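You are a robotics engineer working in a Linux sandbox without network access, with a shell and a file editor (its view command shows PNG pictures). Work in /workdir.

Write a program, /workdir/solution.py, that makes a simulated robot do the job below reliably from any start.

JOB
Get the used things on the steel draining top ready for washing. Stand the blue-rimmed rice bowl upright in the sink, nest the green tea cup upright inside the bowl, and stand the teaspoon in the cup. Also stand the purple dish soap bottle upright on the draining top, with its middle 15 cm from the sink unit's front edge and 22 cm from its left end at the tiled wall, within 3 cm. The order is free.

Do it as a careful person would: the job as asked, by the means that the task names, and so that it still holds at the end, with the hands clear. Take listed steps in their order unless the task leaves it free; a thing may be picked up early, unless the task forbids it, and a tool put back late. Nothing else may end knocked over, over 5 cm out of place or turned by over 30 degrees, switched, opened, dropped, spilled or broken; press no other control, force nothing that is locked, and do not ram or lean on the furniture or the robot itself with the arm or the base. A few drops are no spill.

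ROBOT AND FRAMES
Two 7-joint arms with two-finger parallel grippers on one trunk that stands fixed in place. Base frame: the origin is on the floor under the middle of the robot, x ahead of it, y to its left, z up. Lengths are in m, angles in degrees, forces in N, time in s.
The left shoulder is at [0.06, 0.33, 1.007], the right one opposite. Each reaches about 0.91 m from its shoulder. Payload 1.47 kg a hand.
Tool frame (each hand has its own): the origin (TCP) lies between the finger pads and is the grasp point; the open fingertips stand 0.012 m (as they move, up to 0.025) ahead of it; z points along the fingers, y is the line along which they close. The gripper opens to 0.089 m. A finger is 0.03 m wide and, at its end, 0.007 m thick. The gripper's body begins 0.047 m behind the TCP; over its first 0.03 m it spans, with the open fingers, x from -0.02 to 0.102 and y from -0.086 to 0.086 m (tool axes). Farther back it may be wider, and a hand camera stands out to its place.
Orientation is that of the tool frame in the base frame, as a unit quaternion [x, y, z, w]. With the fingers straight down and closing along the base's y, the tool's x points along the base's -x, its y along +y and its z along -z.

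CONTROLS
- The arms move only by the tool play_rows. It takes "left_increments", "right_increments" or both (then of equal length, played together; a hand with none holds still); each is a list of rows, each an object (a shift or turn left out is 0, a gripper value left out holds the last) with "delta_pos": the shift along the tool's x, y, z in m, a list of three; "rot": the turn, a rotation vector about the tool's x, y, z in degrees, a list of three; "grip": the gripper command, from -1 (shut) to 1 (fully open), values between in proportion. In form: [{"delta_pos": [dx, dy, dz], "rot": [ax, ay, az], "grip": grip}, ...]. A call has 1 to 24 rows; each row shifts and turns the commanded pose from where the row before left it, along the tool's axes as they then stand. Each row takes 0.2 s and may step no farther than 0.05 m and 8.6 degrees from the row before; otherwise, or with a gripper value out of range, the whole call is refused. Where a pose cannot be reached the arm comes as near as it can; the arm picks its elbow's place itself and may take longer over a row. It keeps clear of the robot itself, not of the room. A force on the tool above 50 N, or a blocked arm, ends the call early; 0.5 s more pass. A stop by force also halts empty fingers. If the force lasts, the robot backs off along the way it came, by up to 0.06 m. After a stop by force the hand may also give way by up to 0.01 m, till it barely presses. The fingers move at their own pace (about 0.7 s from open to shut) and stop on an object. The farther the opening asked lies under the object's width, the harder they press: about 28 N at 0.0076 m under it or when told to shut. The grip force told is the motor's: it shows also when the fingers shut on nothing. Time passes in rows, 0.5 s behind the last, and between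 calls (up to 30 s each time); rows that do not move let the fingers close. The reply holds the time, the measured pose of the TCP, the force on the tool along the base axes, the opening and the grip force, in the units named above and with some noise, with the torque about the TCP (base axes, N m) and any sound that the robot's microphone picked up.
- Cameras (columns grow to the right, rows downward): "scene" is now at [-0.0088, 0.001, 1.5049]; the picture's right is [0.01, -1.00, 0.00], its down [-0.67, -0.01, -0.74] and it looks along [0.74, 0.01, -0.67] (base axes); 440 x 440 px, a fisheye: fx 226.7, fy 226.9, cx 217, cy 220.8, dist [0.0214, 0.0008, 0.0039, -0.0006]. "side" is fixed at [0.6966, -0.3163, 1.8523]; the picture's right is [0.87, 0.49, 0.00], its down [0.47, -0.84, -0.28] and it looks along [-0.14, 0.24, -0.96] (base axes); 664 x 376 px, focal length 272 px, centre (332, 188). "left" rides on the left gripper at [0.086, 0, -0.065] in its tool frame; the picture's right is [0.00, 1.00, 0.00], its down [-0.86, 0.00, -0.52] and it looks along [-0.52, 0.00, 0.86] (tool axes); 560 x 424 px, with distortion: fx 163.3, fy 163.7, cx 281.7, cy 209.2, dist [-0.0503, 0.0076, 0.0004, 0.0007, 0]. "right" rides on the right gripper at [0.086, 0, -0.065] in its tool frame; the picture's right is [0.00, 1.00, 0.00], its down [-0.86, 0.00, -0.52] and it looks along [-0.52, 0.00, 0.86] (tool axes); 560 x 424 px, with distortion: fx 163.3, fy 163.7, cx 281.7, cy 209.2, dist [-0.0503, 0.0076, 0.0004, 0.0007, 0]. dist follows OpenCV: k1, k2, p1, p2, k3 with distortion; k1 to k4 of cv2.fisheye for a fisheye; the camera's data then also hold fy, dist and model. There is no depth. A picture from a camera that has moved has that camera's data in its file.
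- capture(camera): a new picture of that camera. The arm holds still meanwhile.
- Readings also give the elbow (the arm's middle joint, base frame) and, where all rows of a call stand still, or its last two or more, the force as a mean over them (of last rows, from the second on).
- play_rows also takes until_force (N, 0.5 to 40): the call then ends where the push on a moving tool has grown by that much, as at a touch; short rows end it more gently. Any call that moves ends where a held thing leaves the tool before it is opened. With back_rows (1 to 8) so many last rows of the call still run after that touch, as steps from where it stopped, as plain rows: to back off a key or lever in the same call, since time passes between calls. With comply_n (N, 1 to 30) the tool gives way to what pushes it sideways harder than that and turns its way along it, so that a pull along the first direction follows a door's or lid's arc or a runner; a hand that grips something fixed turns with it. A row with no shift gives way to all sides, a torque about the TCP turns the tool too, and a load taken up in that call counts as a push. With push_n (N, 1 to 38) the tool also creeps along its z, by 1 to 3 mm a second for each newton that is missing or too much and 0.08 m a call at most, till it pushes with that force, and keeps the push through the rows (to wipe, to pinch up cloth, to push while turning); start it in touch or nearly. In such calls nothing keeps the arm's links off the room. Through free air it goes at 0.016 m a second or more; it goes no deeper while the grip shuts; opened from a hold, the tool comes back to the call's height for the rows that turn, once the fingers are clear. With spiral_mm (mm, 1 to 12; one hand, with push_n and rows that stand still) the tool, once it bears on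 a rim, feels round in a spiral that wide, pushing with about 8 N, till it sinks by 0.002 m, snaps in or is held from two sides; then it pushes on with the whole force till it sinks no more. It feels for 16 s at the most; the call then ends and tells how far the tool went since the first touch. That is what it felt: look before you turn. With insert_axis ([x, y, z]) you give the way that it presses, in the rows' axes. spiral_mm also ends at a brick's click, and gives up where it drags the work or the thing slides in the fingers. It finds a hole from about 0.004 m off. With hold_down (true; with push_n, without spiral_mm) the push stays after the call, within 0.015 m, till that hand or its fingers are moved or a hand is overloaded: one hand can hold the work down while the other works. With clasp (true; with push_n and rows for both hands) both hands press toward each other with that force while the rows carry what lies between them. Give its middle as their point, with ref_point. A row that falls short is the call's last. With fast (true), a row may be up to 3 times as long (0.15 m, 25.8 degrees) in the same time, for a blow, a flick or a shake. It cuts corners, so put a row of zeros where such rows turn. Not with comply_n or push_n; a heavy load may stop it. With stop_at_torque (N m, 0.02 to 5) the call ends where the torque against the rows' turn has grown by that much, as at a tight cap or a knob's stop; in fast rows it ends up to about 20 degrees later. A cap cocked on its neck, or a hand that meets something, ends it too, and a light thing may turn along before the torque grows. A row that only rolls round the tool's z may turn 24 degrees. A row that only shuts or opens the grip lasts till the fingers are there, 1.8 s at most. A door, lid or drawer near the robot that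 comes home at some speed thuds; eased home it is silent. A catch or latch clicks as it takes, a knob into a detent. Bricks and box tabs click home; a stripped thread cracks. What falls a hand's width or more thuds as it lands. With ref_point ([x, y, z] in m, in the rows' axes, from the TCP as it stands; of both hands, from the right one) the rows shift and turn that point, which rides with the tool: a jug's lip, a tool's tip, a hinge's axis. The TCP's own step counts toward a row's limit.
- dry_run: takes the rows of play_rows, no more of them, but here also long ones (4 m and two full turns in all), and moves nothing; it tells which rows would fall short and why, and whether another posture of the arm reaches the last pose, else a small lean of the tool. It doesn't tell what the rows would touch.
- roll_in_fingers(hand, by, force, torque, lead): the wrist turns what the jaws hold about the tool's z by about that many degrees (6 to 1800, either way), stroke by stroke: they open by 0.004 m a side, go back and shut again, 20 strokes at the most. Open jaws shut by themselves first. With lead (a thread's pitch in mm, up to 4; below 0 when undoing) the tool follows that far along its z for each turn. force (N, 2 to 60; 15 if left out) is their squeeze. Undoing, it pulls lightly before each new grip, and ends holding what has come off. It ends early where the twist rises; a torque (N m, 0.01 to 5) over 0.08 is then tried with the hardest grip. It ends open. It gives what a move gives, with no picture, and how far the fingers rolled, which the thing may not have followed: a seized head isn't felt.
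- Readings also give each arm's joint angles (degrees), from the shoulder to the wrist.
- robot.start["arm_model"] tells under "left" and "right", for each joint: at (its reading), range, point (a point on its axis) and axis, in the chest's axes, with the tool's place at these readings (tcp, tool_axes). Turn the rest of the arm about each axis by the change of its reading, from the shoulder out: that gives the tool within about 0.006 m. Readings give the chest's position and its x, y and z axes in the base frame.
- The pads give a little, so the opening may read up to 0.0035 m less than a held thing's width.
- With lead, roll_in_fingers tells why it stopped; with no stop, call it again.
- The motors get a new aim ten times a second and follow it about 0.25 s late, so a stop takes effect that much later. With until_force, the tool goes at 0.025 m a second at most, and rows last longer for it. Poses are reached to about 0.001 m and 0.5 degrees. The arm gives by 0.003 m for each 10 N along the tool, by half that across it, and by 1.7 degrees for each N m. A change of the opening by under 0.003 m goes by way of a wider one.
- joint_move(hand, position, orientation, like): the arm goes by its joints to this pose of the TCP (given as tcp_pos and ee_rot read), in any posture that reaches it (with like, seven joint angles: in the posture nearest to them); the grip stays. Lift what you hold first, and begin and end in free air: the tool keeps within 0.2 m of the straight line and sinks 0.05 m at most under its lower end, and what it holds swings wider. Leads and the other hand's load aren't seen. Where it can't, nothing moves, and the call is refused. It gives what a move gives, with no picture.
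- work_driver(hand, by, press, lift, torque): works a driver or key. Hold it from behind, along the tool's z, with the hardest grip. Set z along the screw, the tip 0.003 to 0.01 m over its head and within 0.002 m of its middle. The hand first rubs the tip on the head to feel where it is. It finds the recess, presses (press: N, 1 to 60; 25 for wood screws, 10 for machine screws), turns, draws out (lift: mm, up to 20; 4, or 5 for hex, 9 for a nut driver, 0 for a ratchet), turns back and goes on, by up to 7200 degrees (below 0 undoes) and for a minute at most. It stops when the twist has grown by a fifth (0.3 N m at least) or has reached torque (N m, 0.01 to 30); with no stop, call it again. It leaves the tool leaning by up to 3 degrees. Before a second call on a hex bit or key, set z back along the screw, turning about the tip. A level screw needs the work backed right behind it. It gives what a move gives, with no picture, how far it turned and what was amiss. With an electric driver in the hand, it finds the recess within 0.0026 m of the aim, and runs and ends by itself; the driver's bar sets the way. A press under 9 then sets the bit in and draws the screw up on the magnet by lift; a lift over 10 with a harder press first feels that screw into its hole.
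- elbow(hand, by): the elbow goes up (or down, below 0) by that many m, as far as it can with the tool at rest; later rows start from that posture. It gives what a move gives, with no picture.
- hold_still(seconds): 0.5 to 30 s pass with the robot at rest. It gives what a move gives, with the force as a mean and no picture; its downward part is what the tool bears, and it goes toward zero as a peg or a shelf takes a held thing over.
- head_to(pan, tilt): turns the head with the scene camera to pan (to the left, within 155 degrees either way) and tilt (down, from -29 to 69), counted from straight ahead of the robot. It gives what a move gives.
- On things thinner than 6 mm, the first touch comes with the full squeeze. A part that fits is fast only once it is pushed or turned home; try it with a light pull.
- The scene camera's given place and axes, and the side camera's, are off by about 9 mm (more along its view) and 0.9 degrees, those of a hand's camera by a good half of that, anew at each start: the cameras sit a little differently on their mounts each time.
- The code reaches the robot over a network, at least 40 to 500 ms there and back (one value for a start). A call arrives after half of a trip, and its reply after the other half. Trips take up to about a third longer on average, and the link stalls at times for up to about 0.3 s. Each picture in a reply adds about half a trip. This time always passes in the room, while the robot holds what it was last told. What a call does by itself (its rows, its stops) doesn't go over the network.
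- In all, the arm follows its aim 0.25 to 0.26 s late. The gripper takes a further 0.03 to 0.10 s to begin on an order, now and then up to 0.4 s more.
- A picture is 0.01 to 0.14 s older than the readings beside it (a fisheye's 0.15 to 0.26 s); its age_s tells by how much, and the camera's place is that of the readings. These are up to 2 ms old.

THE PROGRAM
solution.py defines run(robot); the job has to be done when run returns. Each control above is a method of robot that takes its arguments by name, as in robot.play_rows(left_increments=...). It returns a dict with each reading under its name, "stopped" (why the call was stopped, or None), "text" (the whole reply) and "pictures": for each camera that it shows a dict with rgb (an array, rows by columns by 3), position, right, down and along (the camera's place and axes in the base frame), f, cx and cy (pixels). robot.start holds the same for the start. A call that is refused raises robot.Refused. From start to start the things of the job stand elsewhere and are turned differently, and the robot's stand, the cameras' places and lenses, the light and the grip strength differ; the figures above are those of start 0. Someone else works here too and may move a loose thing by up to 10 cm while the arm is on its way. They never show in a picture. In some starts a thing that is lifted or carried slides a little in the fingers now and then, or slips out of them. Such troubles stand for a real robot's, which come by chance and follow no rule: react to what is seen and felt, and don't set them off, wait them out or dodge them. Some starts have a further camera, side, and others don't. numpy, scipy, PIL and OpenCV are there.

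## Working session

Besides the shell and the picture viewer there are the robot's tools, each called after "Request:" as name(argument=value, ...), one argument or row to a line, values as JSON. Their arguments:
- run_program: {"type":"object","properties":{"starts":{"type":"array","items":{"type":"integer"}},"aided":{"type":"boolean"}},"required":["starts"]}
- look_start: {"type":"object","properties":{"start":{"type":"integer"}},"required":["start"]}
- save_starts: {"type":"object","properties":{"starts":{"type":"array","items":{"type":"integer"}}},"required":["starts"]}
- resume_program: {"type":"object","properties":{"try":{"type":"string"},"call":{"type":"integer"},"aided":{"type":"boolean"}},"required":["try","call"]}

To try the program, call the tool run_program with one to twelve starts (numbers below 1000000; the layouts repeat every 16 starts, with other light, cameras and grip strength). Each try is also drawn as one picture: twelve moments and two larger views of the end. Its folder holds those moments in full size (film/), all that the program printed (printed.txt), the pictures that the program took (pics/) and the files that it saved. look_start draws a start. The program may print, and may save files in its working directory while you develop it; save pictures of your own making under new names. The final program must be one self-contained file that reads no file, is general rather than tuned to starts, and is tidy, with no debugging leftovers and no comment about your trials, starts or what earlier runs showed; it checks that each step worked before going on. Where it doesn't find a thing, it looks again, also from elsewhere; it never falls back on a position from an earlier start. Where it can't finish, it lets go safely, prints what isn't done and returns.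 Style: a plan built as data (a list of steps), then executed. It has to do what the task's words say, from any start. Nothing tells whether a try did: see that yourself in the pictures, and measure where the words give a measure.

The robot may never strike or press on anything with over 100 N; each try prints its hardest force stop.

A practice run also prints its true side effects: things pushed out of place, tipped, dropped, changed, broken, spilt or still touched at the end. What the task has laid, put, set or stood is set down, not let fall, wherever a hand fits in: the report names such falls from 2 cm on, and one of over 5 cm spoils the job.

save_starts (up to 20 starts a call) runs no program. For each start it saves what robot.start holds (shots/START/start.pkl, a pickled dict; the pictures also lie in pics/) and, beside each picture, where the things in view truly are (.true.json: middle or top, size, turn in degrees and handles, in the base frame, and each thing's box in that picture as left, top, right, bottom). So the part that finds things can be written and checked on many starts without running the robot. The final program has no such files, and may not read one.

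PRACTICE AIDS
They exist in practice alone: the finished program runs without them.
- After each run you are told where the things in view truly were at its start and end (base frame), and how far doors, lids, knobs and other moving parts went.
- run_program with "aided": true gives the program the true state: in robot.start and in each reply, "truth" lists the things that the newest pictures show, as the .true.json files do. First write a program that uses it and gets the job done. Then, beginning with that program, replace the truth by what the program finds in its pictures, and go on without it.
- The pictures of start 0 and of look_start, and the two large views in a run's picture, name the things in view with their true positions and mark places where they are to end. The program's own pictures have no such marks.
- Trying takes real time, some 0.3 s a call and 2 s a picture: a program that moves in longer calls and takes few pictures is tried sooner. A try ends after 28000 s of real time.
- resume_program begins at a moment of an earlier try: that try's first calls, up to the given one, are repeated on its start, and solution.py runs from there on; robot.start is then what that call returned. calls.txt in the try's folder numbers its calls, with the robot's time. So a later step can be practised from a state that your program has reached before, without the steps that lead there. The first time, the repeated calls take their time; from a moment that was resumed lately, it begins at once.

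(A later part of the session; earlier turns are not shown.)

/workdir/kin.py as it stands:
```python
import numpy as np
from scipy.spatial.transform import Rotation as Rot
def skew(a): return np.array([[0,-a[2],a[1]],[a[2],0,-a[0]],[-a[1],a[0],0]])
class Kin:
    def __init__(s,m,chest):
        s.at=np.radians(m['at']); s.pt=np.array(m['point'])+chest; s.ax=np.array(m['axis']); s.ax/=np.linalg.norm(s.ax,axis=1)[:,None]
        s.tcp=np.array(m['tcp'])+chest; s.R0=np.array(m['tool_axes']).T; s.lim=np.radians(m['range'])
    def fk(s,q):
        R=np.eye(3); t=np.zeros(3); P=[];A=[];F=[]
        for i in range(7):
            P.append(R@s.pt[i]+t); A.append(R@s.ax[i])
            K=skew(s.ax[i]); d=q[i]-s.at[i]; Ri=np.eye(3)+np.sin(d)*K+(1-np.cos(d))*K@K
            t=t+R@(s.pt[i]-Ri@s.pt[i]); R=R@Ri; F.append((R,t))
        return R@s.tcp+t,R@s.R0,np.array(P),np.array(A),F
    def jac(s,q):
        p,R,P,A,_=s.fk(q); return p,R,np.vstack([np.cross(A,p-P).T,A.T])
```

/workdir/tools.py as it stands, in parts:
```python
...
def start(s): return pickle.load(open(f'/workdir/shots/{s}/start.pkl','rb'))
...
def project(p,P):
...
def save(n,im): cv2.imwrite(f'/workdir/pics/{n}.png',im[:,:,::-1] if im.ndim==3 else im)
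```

View /workdir/pics/t.png

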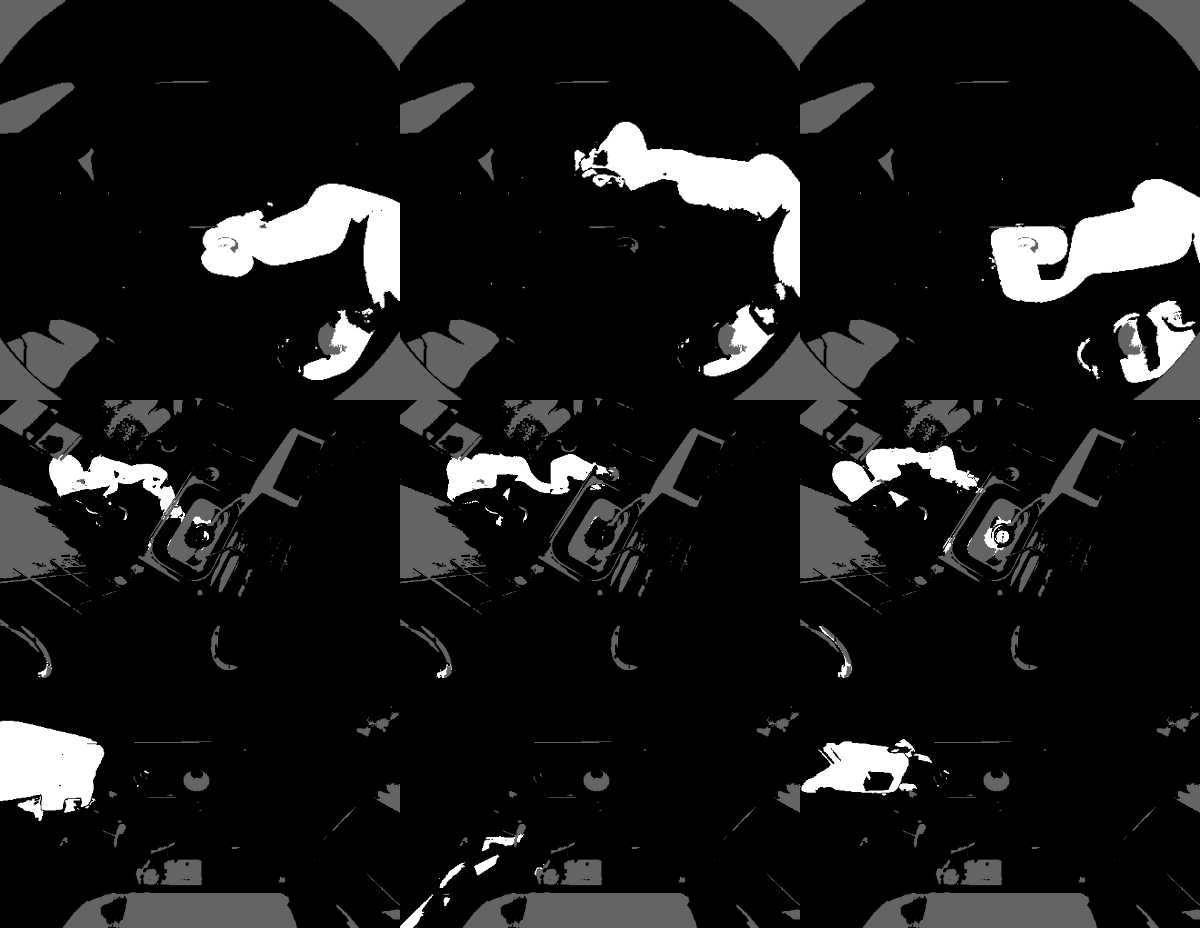

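```bash
cd /workdir; cat > carve2.py <<'E'
from tools import *
from kin import *
from scipy.optimize import minimize
from scipy import ndimage
views,M=pickle.load(open('/tmp/carve.pkl','rb'))
st=start(0); K=Kin(st['arm_model']['right'],np.array(st['chest position']))
F0=K.fk(np.zeros(7))[4]; SH=np.array([0.06,-0.33,1.0071])
def linkT(q,i):
    R,t=K.fk(q)[4][i]; R0,t0=F0[i]
    A=R@R0.T; return A,t-A@t0+A@SH
box={2:[(-.08,.14),(-.13,.13),(0.12,.38)],3:[(-.1,.14),(-.16,.1),(0.2,.55)],4:[(-.1,.06),(-.13,.13),(0.42,.72)],5:[(-.17,.05),(-.12,.12),(0.55,.76)],6:[(-.23,-.03),(-.1,.1),(0.70,.89)]}
D={}
for c in ['scene','side']:
    m,unk=M[c]; g=np.array([p['rgb'].mean(-1) for q,p in views[c]])
    D[c]=[ndimage.gaussian_filter((mi|unk|(gi>(140 if c=='scene' else 170))).astype(np.float32),0.7) for mi,gi in zip(m,g)]
def cam(p,x):
    R=Rot.from_rotvec(x[3:]).as_matrix(); o=dict(p); o['position']=p['position']+x[:3]
    for k in ['right','down','along']: o[k]=R@p[k]
    return o
Ts={i:[linkT(q,i) for q,p in views['scene']] for i in box}
def miss(i,V,X,cs=('scene','side')):
    bad=np.zeros(len(V)); n=np.zeros(len(V))
    for c in cs:
        p=cam(views[c][0][1],X[c])
        for (A,t),d in zip(Ts[i],D[c]):
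            W=V@A.T+t; uv=project(p,W)
            ok=((W-p['position'])@p['along']>0.05)
            v=ndimage.map_coordinates(d,[uv[:,1],uv[:,0]],order=1,cval=1.0)
            bad+=(1-v)*ok
    return bad
def vox(i,r): 
    ax=[np.arange(a,b,r) for a,b in box[i]]; return np.stack(np.meshgrid(*ax,indexing='ij'),-1)
X={'scene':np.zeros(6),'side':np.zeros(6)}
for rep in range(2):
    V={}
    for i in (3,4,5):
        v=vox(i,0.008).reshape(-1,3); b=miss(i,v,X); v=v[(b<14)&(b>0.5)]; V[i]=v[np.random.default_rng(0).permutation(len(v))[:500]]
    for c in X:
        o='side' if c=='scene' else 'scene'
        bo={i:miss(i,V[i],X,(o,)) for i in V}
        f=lambda x:-sum(np.exp(-(bo[i]+miss(i,V[i],{c:x*0.01},(c,)))/3).sum() for i in V)+0.5*(x**2).sum()
        r=minimize(f,X[c]*100,method='Powell',options={'maxfev':300,'xtol':0.02}); X[c]=r.x*0.01; print(c,r.fun,X[c],flush=True)
out={}
for i in box:
    v=vox(i,0.004); out[i]=(v,miss(i,v.reshape(-1,3),X).reshape(v.shape[:3]))
pickle.dump((X,out),open('/tmp/hull.pkl','wb'))
E
time python3 carve2.py
cat > hullview.py <<'E'
from tools import *
X,out=pickle.load(open('/tmp/hull.pkl','rb'))
import sys
caps=eval(open('caps.txt').read()) if len(sys.argv)>1 else []
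S=1600; col={2:(255,80,80),3:(80,255,80),4:(80,120,255),5:(255,255,60),6:(255,80,255)}
ims=[]
for a in (0,1):
    im=np.zeros((int(.82*S),int(.42*S),3),np.uint8)
    px=lambda u,z:(np.round((u+.24)*S).astype(int),np.round((0.92-z)*S).astype(int))
    for i,(v,b) in out.items():
        P=v[b<2.5]; u,w=px(P[:,a],P[:,2]); m=np.zeros(im.shape[:2],np.uint8); m[w,u]=1; m=cv2.dilate(m,np.ones((7,7),np.uint8))
        im[m>0]=np.maximum(im[m>0],np.array(col[i])//4)
        cv2.drawContours(im,cv2.findContours(m,0,1)[0],-1,col[i],1)
    for u in np.arange(-.2,.18,.05): c=int((u+.24)*S); im[::5,c]=150; cv2.putText(im,f'{u:.2f}',(c,12),0,.4,(255,255,255))
    for z in np.arange(.15,.92,.05): r=int((.92-z)*S); im[r,::5]=150; cv2.putText(im,f'{z:.2f}',(0,r),0,.4,(255,255,255))
    for i,c,r in caps: cv2.circle(im,tuple(int(k) for k in px(np.array(c[a]),np.array(c[2]))),int(r*S),(255,255,255),1)
    ims.append(im)
save('t',np.hstack(ims))
E
python3 hullview.py
```

```text
scene -358.21381050998076 [ 0.0069  0.0025 -0.0151 -0.0154 -0.0185 -0.0014]
side -476.6207075104899 [ 0.0229 -0.0027 -0.0011  0.0007  0.0003  0.0001]
scene -407.05247563433545 [ 0.0092  0.0091 -0.0155 -0.0013 -0.0122 -0.0104]
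side -427.4559424363731 [ 0.0261 -0.0019 -0.0052  0.0003  0.0003  0.0036]
real	1m13.814s
user	1m31.937s
sys	0m1.223s
```

View /workdir/pics/t.png

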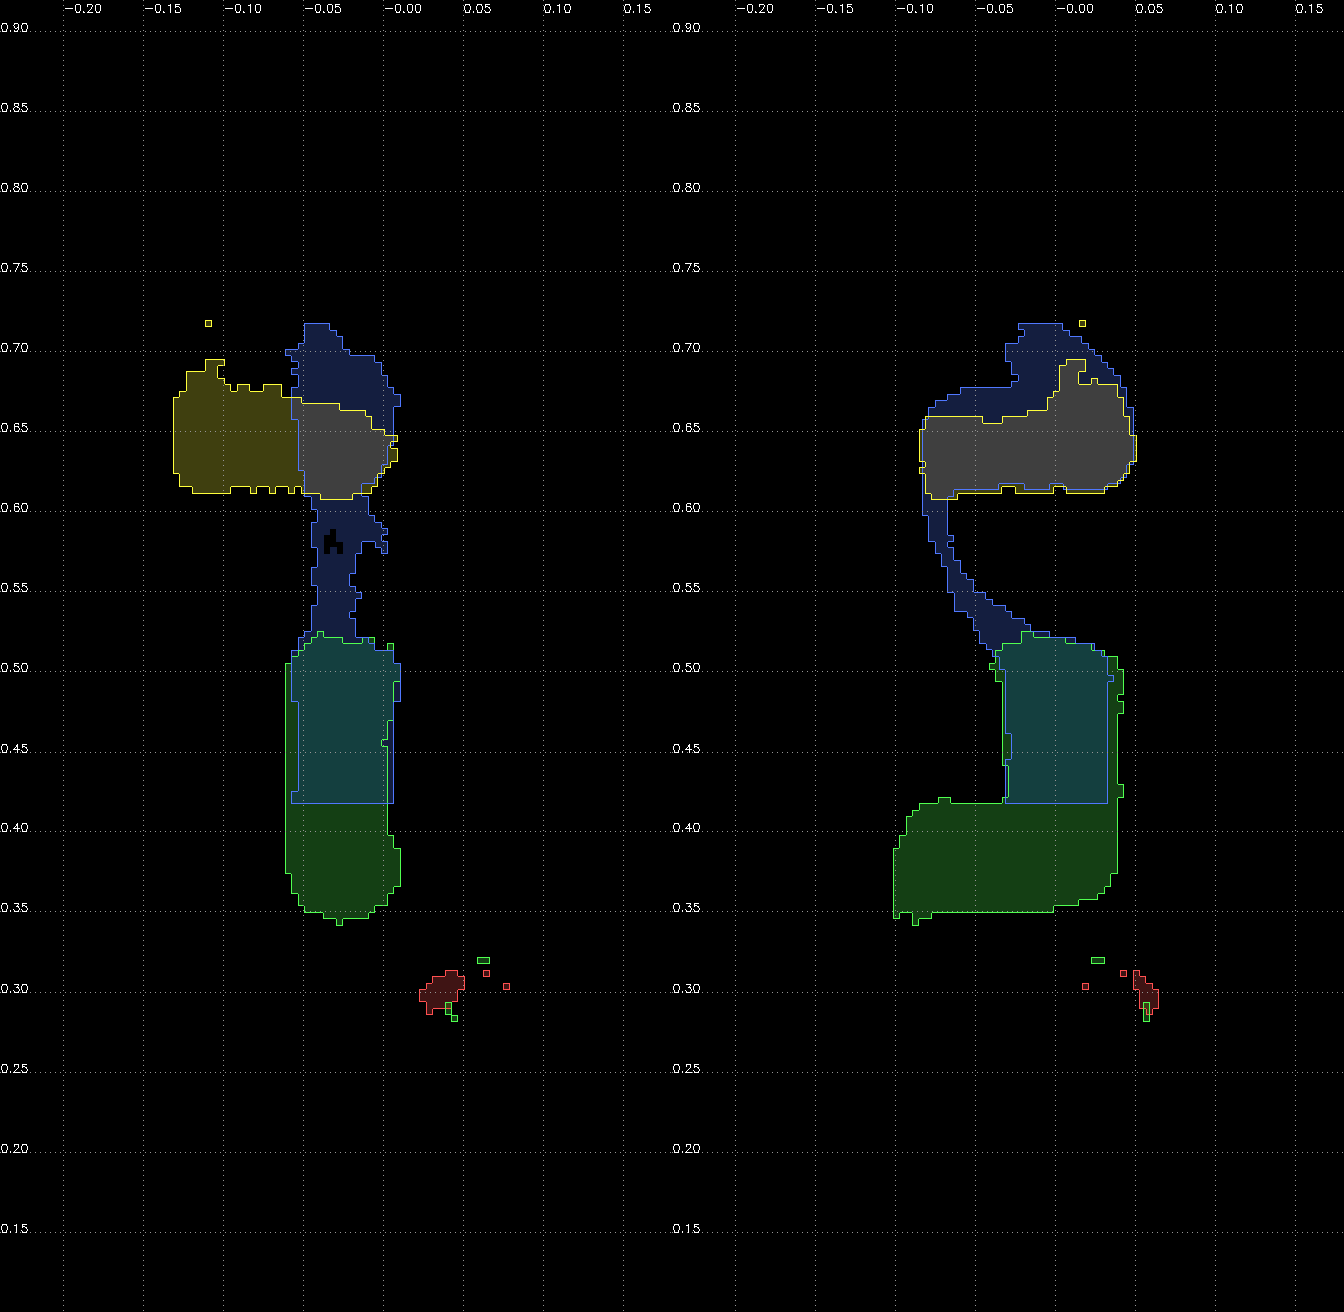

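```bash
cd /workdir; cat > caps.txt <<'E'
[(2,(0,0,.10),.05),(2,(0,0,.17),.05),(2,(.03,0,.24),.05),(2,(.0525,.02,.293),.055),(2,(.0525,-.03,.293),.055),
(3,(.0525,-.08,.293),.055),(3,(.015,-.08,.338),.055),(3,(-.025,-.075,.385),.055),(3,(-.025,-.035,.39),.052),(3,(-.025,0,.395),.052),(3,(-.025,0,.445),.05),(3,(-.025,0,.49),.05),
(4,(-.025,-.04,.54),.042),(4,(-.025,-.06,.585),.042),(4,(-.025,-.055,.6355),.048),
(5,(-.025,-.02,.6355),.046),(5,(-.025,.018,.6355),.046),(5,(-.065,.01,.64),.046),(5,(-.101,0,.645),.048),(5,(-.101,0,.69),.044),(5,(-.101,0,.725),.044)]
E
sed -i 's/b<2.5/b<(12 if i!=6 else 25)/; s/S=1600/S=1300/' hullview.py; python3 hullview.py 1; cp pics/t.png pics/t1.png
python3 - <<'E'
import sys; sys.argv=['x']
from tools import *
from kin import *
src=open('carve2.py').read().split("box={")[0]; exec(src)
X,out=pickle.load(open('/tmp/hull.pkl','rb')); caps=eval(open('caps.txt').read())
def cam(p,x):
    R=Rot.from_rotvec(x[3:]).as_matrix(); o=dict(p); o['position']=p['position']+x[:3]
    for k in ['right','down','along']: o[k]=R@p[k]
    return o
ims=[]
for k in (38,41,46,50,55,60):
    q,p=views['side'][k]; p=cam(p,X['side']); im=cv2.resize(p['rgb'],None,fx=2,fy=2,interpolation=cv2.INTER_CUBIC)
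    for i,c,r in caps:
        A,t=linkT(q,i); w=A@c+t; u=project(p,w)*2+.5; cv2.circle(im,(int(u[0]),int(u[1])),int(2*p['f']*r/((w-p['position'])@p['along'])),(255,0,0),1)
    ims.append(im[:450,:660])
save('t',np.vstack([np.hstack(ims[:3]),np.hstack(ims[3:])]))
# wall contacts
for h,q in [('right',[33.6,-26.7,-6.2,121.4,-2.8,85.4,-151.9]),('right',[26.1,-26.1,-1.8,123.6,-1.9,80.5,-155.5]),('right',[11.8,-37.9,-4.6,163.4,-45.7,12.2,-130.9]),('right',[16.1,-38,-6.2,162.7,-44.4,12.6,-134]),('right',[12.8,-38,-2.6,163.3,-37.5,11.7,-139.5]),('l',[73.2,-8.7,-66.7,126.4,-10,57.2,-175]),('l',[69.7,-10.6,-55.4,124.5,-17.3,53.9,-125.9]),('l',[70.7,-13.3,-46.8,115.6,-9.9,74,-152.7]),('free l',[14.0,-34.4,3.3,109.8,1.9,104.6,-162.7]),('free r',[87.5,-16.5,-41.6,109.0,-10.9,83.7,-131.6]),('free l',[18.9,-23.6,-7.7,111.5,-3.1,91.9,-168.3])]:
    e=[(linkT(np.radians(q),i)[0]@c+linkT(np.radians(q),i)[1])[1]-r for i,c,r in caps]; print(h,round(min(e),4),np.argmin(e))
E
```

```text
right -0.5073 5
right -0.4953 5
right -0.4966 5
right -0.5074 5
right -0.4967 5
l -0.5004 5
l -0.4995 5
l -0.4999 5
free l -0.4882 5
free r -0.4855 5
free l -0.4924 5
```

View /workdir/pics/t1.png

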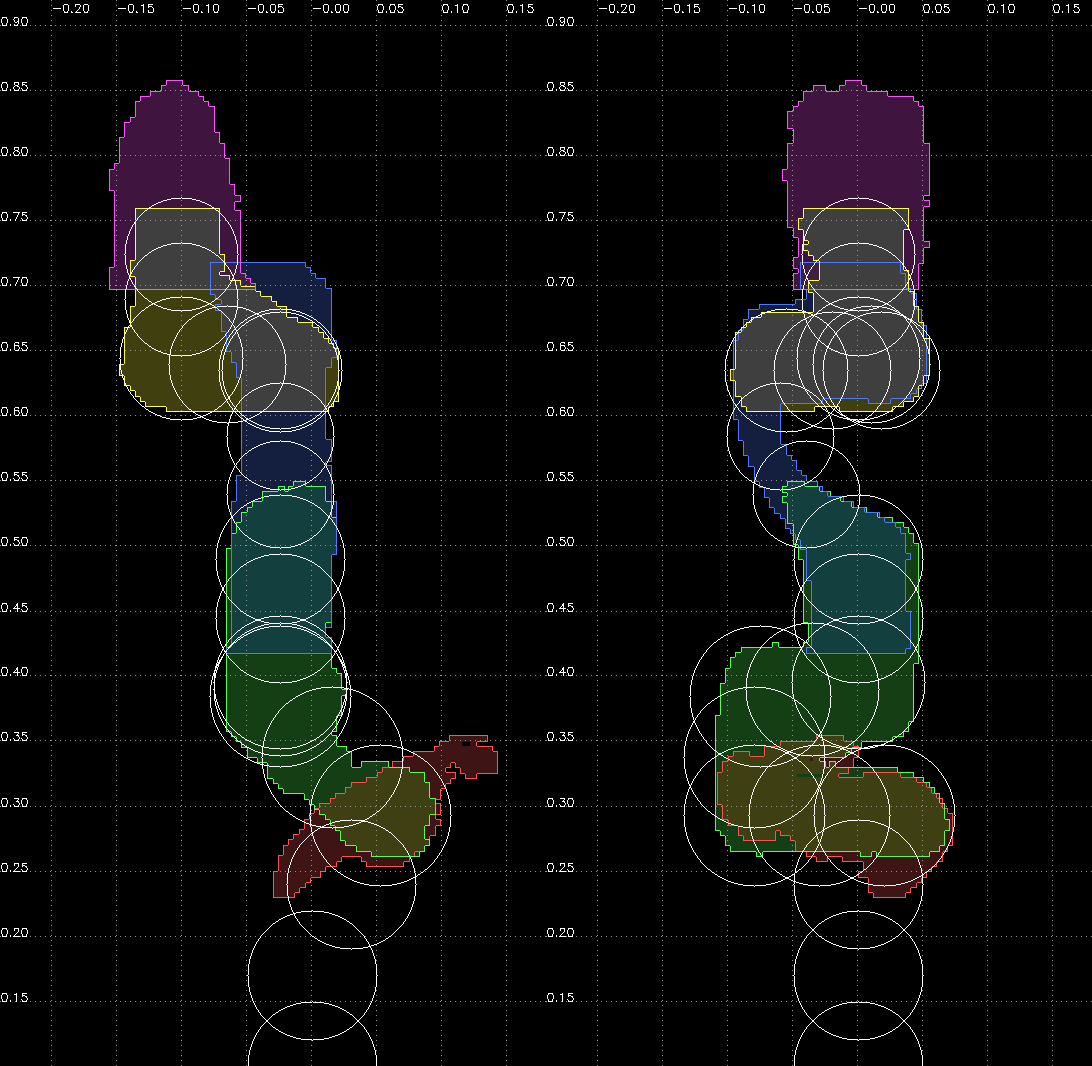

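View /workdir/pics/t.png

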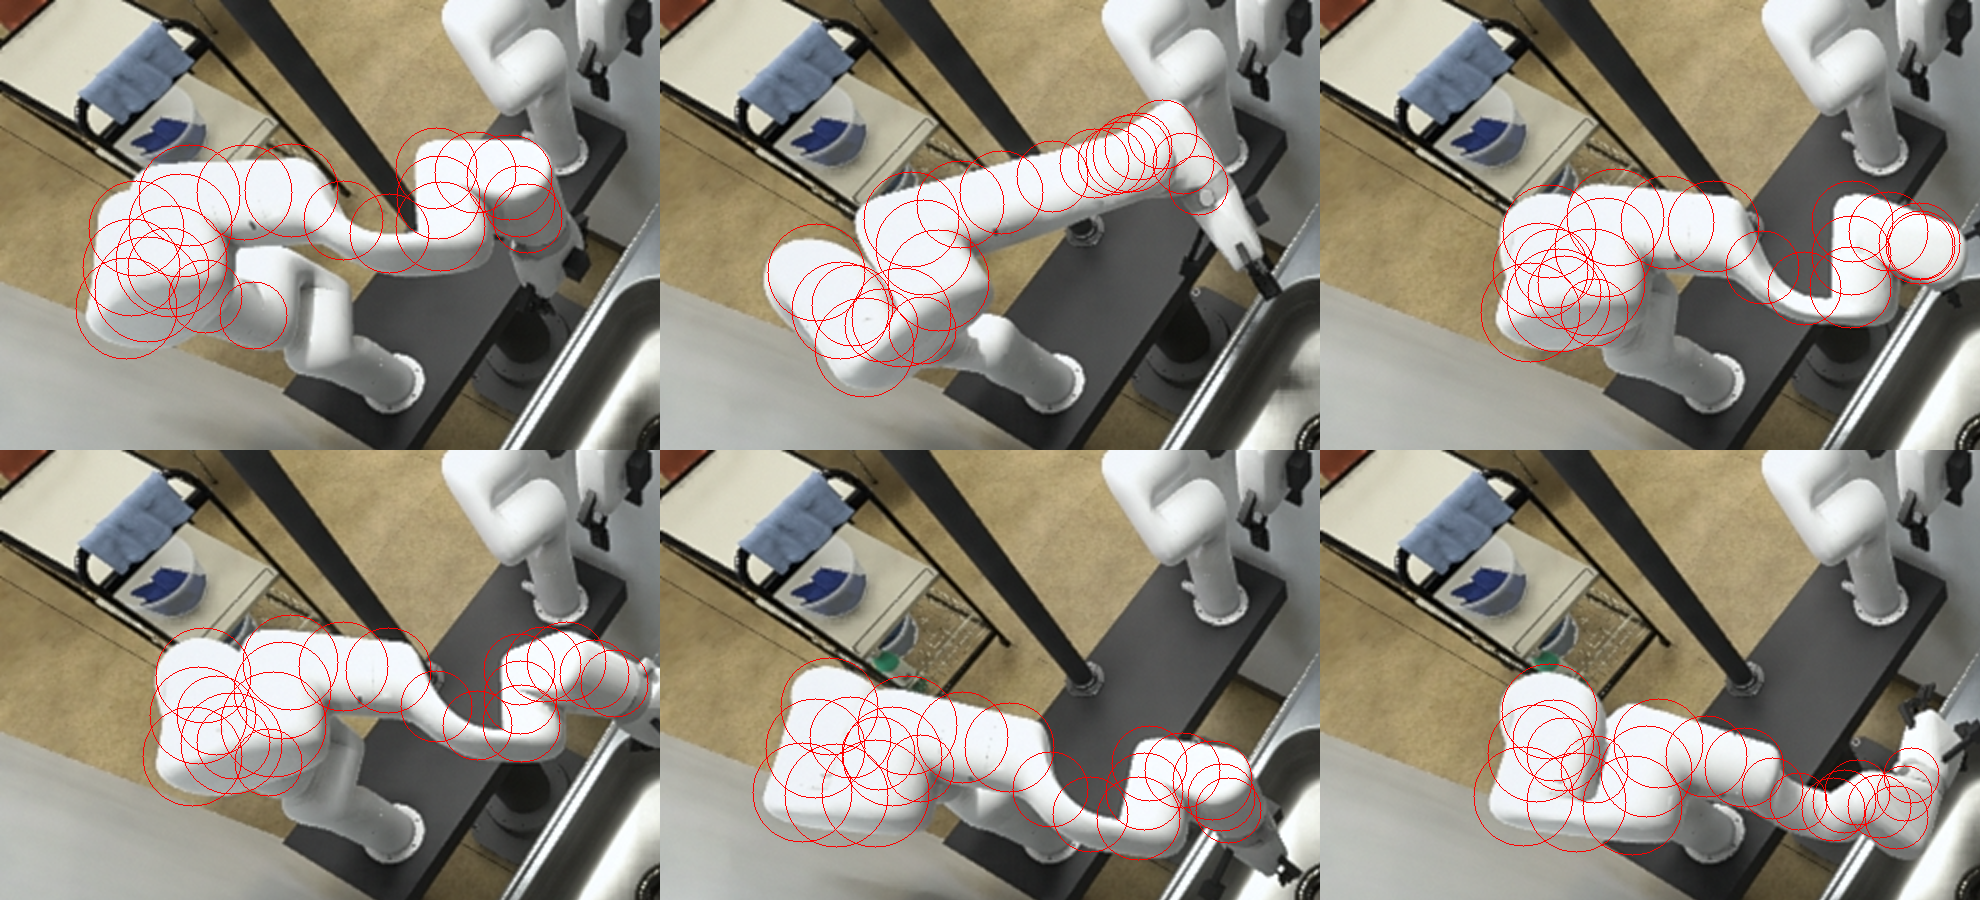

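```bash
cd /workdir; python3 -c "
from tools import *
L=pickle.load(open('runs/003_start0/log.pkl','rb'))
C=[(c,r['pictures'][c]) for t,r in L if t=='cap' for c in r['pictures']]
for i,(c,p) in enumerate(C): print(i,c,p['position'],p['along'])
ims=[cv2.resize(C[i][1]['rgb'],None,fx=1.5,fy=1.5,interpolation=cv2.INTER_CUBIC) for i in (2,3,7,9,19,20)]
save('t',np.vstack([np.hstack(ims[i:i+2]) for i in (0,2,4)]))
"
```

```text
0 right [ 0.2811 -0.1841  1.1599] [ 0.5142  0.0006 -0.8577]
1 left [0.3637 0.2979 1.1154] [ 0.5164  0.0003 -0.8564]
2 left [0.4147 0.2514 1.0134] [ 0.516   0.0006 -0.8565]
3 left [0.4263 0.2843 0.9841] [ 0.4445  0.2562 -0.8584]
4 left [0.4144 0.3071 0.9968] [ 0.5166 -0.0576 -0.8543]
5 left [0.4582 0.174  1.0132] [ 0.2549  0.4515 -0.8551]
6 left [0.4422 0.2023 1.0222] [ 0.581   0.3055 -0.7544]
7 left [0.4421 0.1001 1.0123] [ 0.8742 -0.0006 -0.4856]
8 left [ 0.414  -0.0003  1.0146] [ 0.5156  0.0056 -0.8569]
9 left [ 0.4344 -0.0014  0.8623] [ 0.5187  0.0017 -0.8551]
10 left [0.4149 0.0003 1.0645] [ 0.5157 -0.0065 -0.8568]
11 left [0.3831 0.1882 1.096 ] [ 0.5133 -0.0016 -0.8582]
12 left [0.3831 0.1876 1.0952] [ 0.5183  0.0015 -0.8552]
13 left [0.3832 0.1876 1.0951] [ 0.5188  0.0023 -0.8549]
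14 left [0.3832 0.1877 1.095 ] [ 0.5194  0.0031 -0.8545]
15 left [0.3833 0.1878 1.0947] [ 0.5201  0.0041 -0.8541]
16 left [0.383  0.1875 1.0938] [ 0.5208  0.0019 -0.8537]
17 right [ 0.2958 -0.192   1.1434] [ 0.549   0.0004 -0.8358]
18 right [ 0.4805 -0.2924  0.986 ] [ 0.9112 -0.3335 -0.2419]
19 right [ 0.5304 -0.3182  0.9087] [ 0.9071 -0.4205  0.0201]
20 right [ 0.351  -0.2547  0.9815] [ 0.9741 -0.0145 -0.2255]
21 right [ 0.3506 -0.2424  0.9885] [ 0.9736  0.0543 -0.2216]
22 right [ 0.3507 -0.2453  0.988 ] [ 0.9717  0.0518 -0.2305]
23 scene [-0.0088  0.001   1.5049] [ 0.7438  0.0077 -0.6683]
24 side [ 0.6966 -0.3163  1.8523] [-0.1363  0.245  -0.9599]
```

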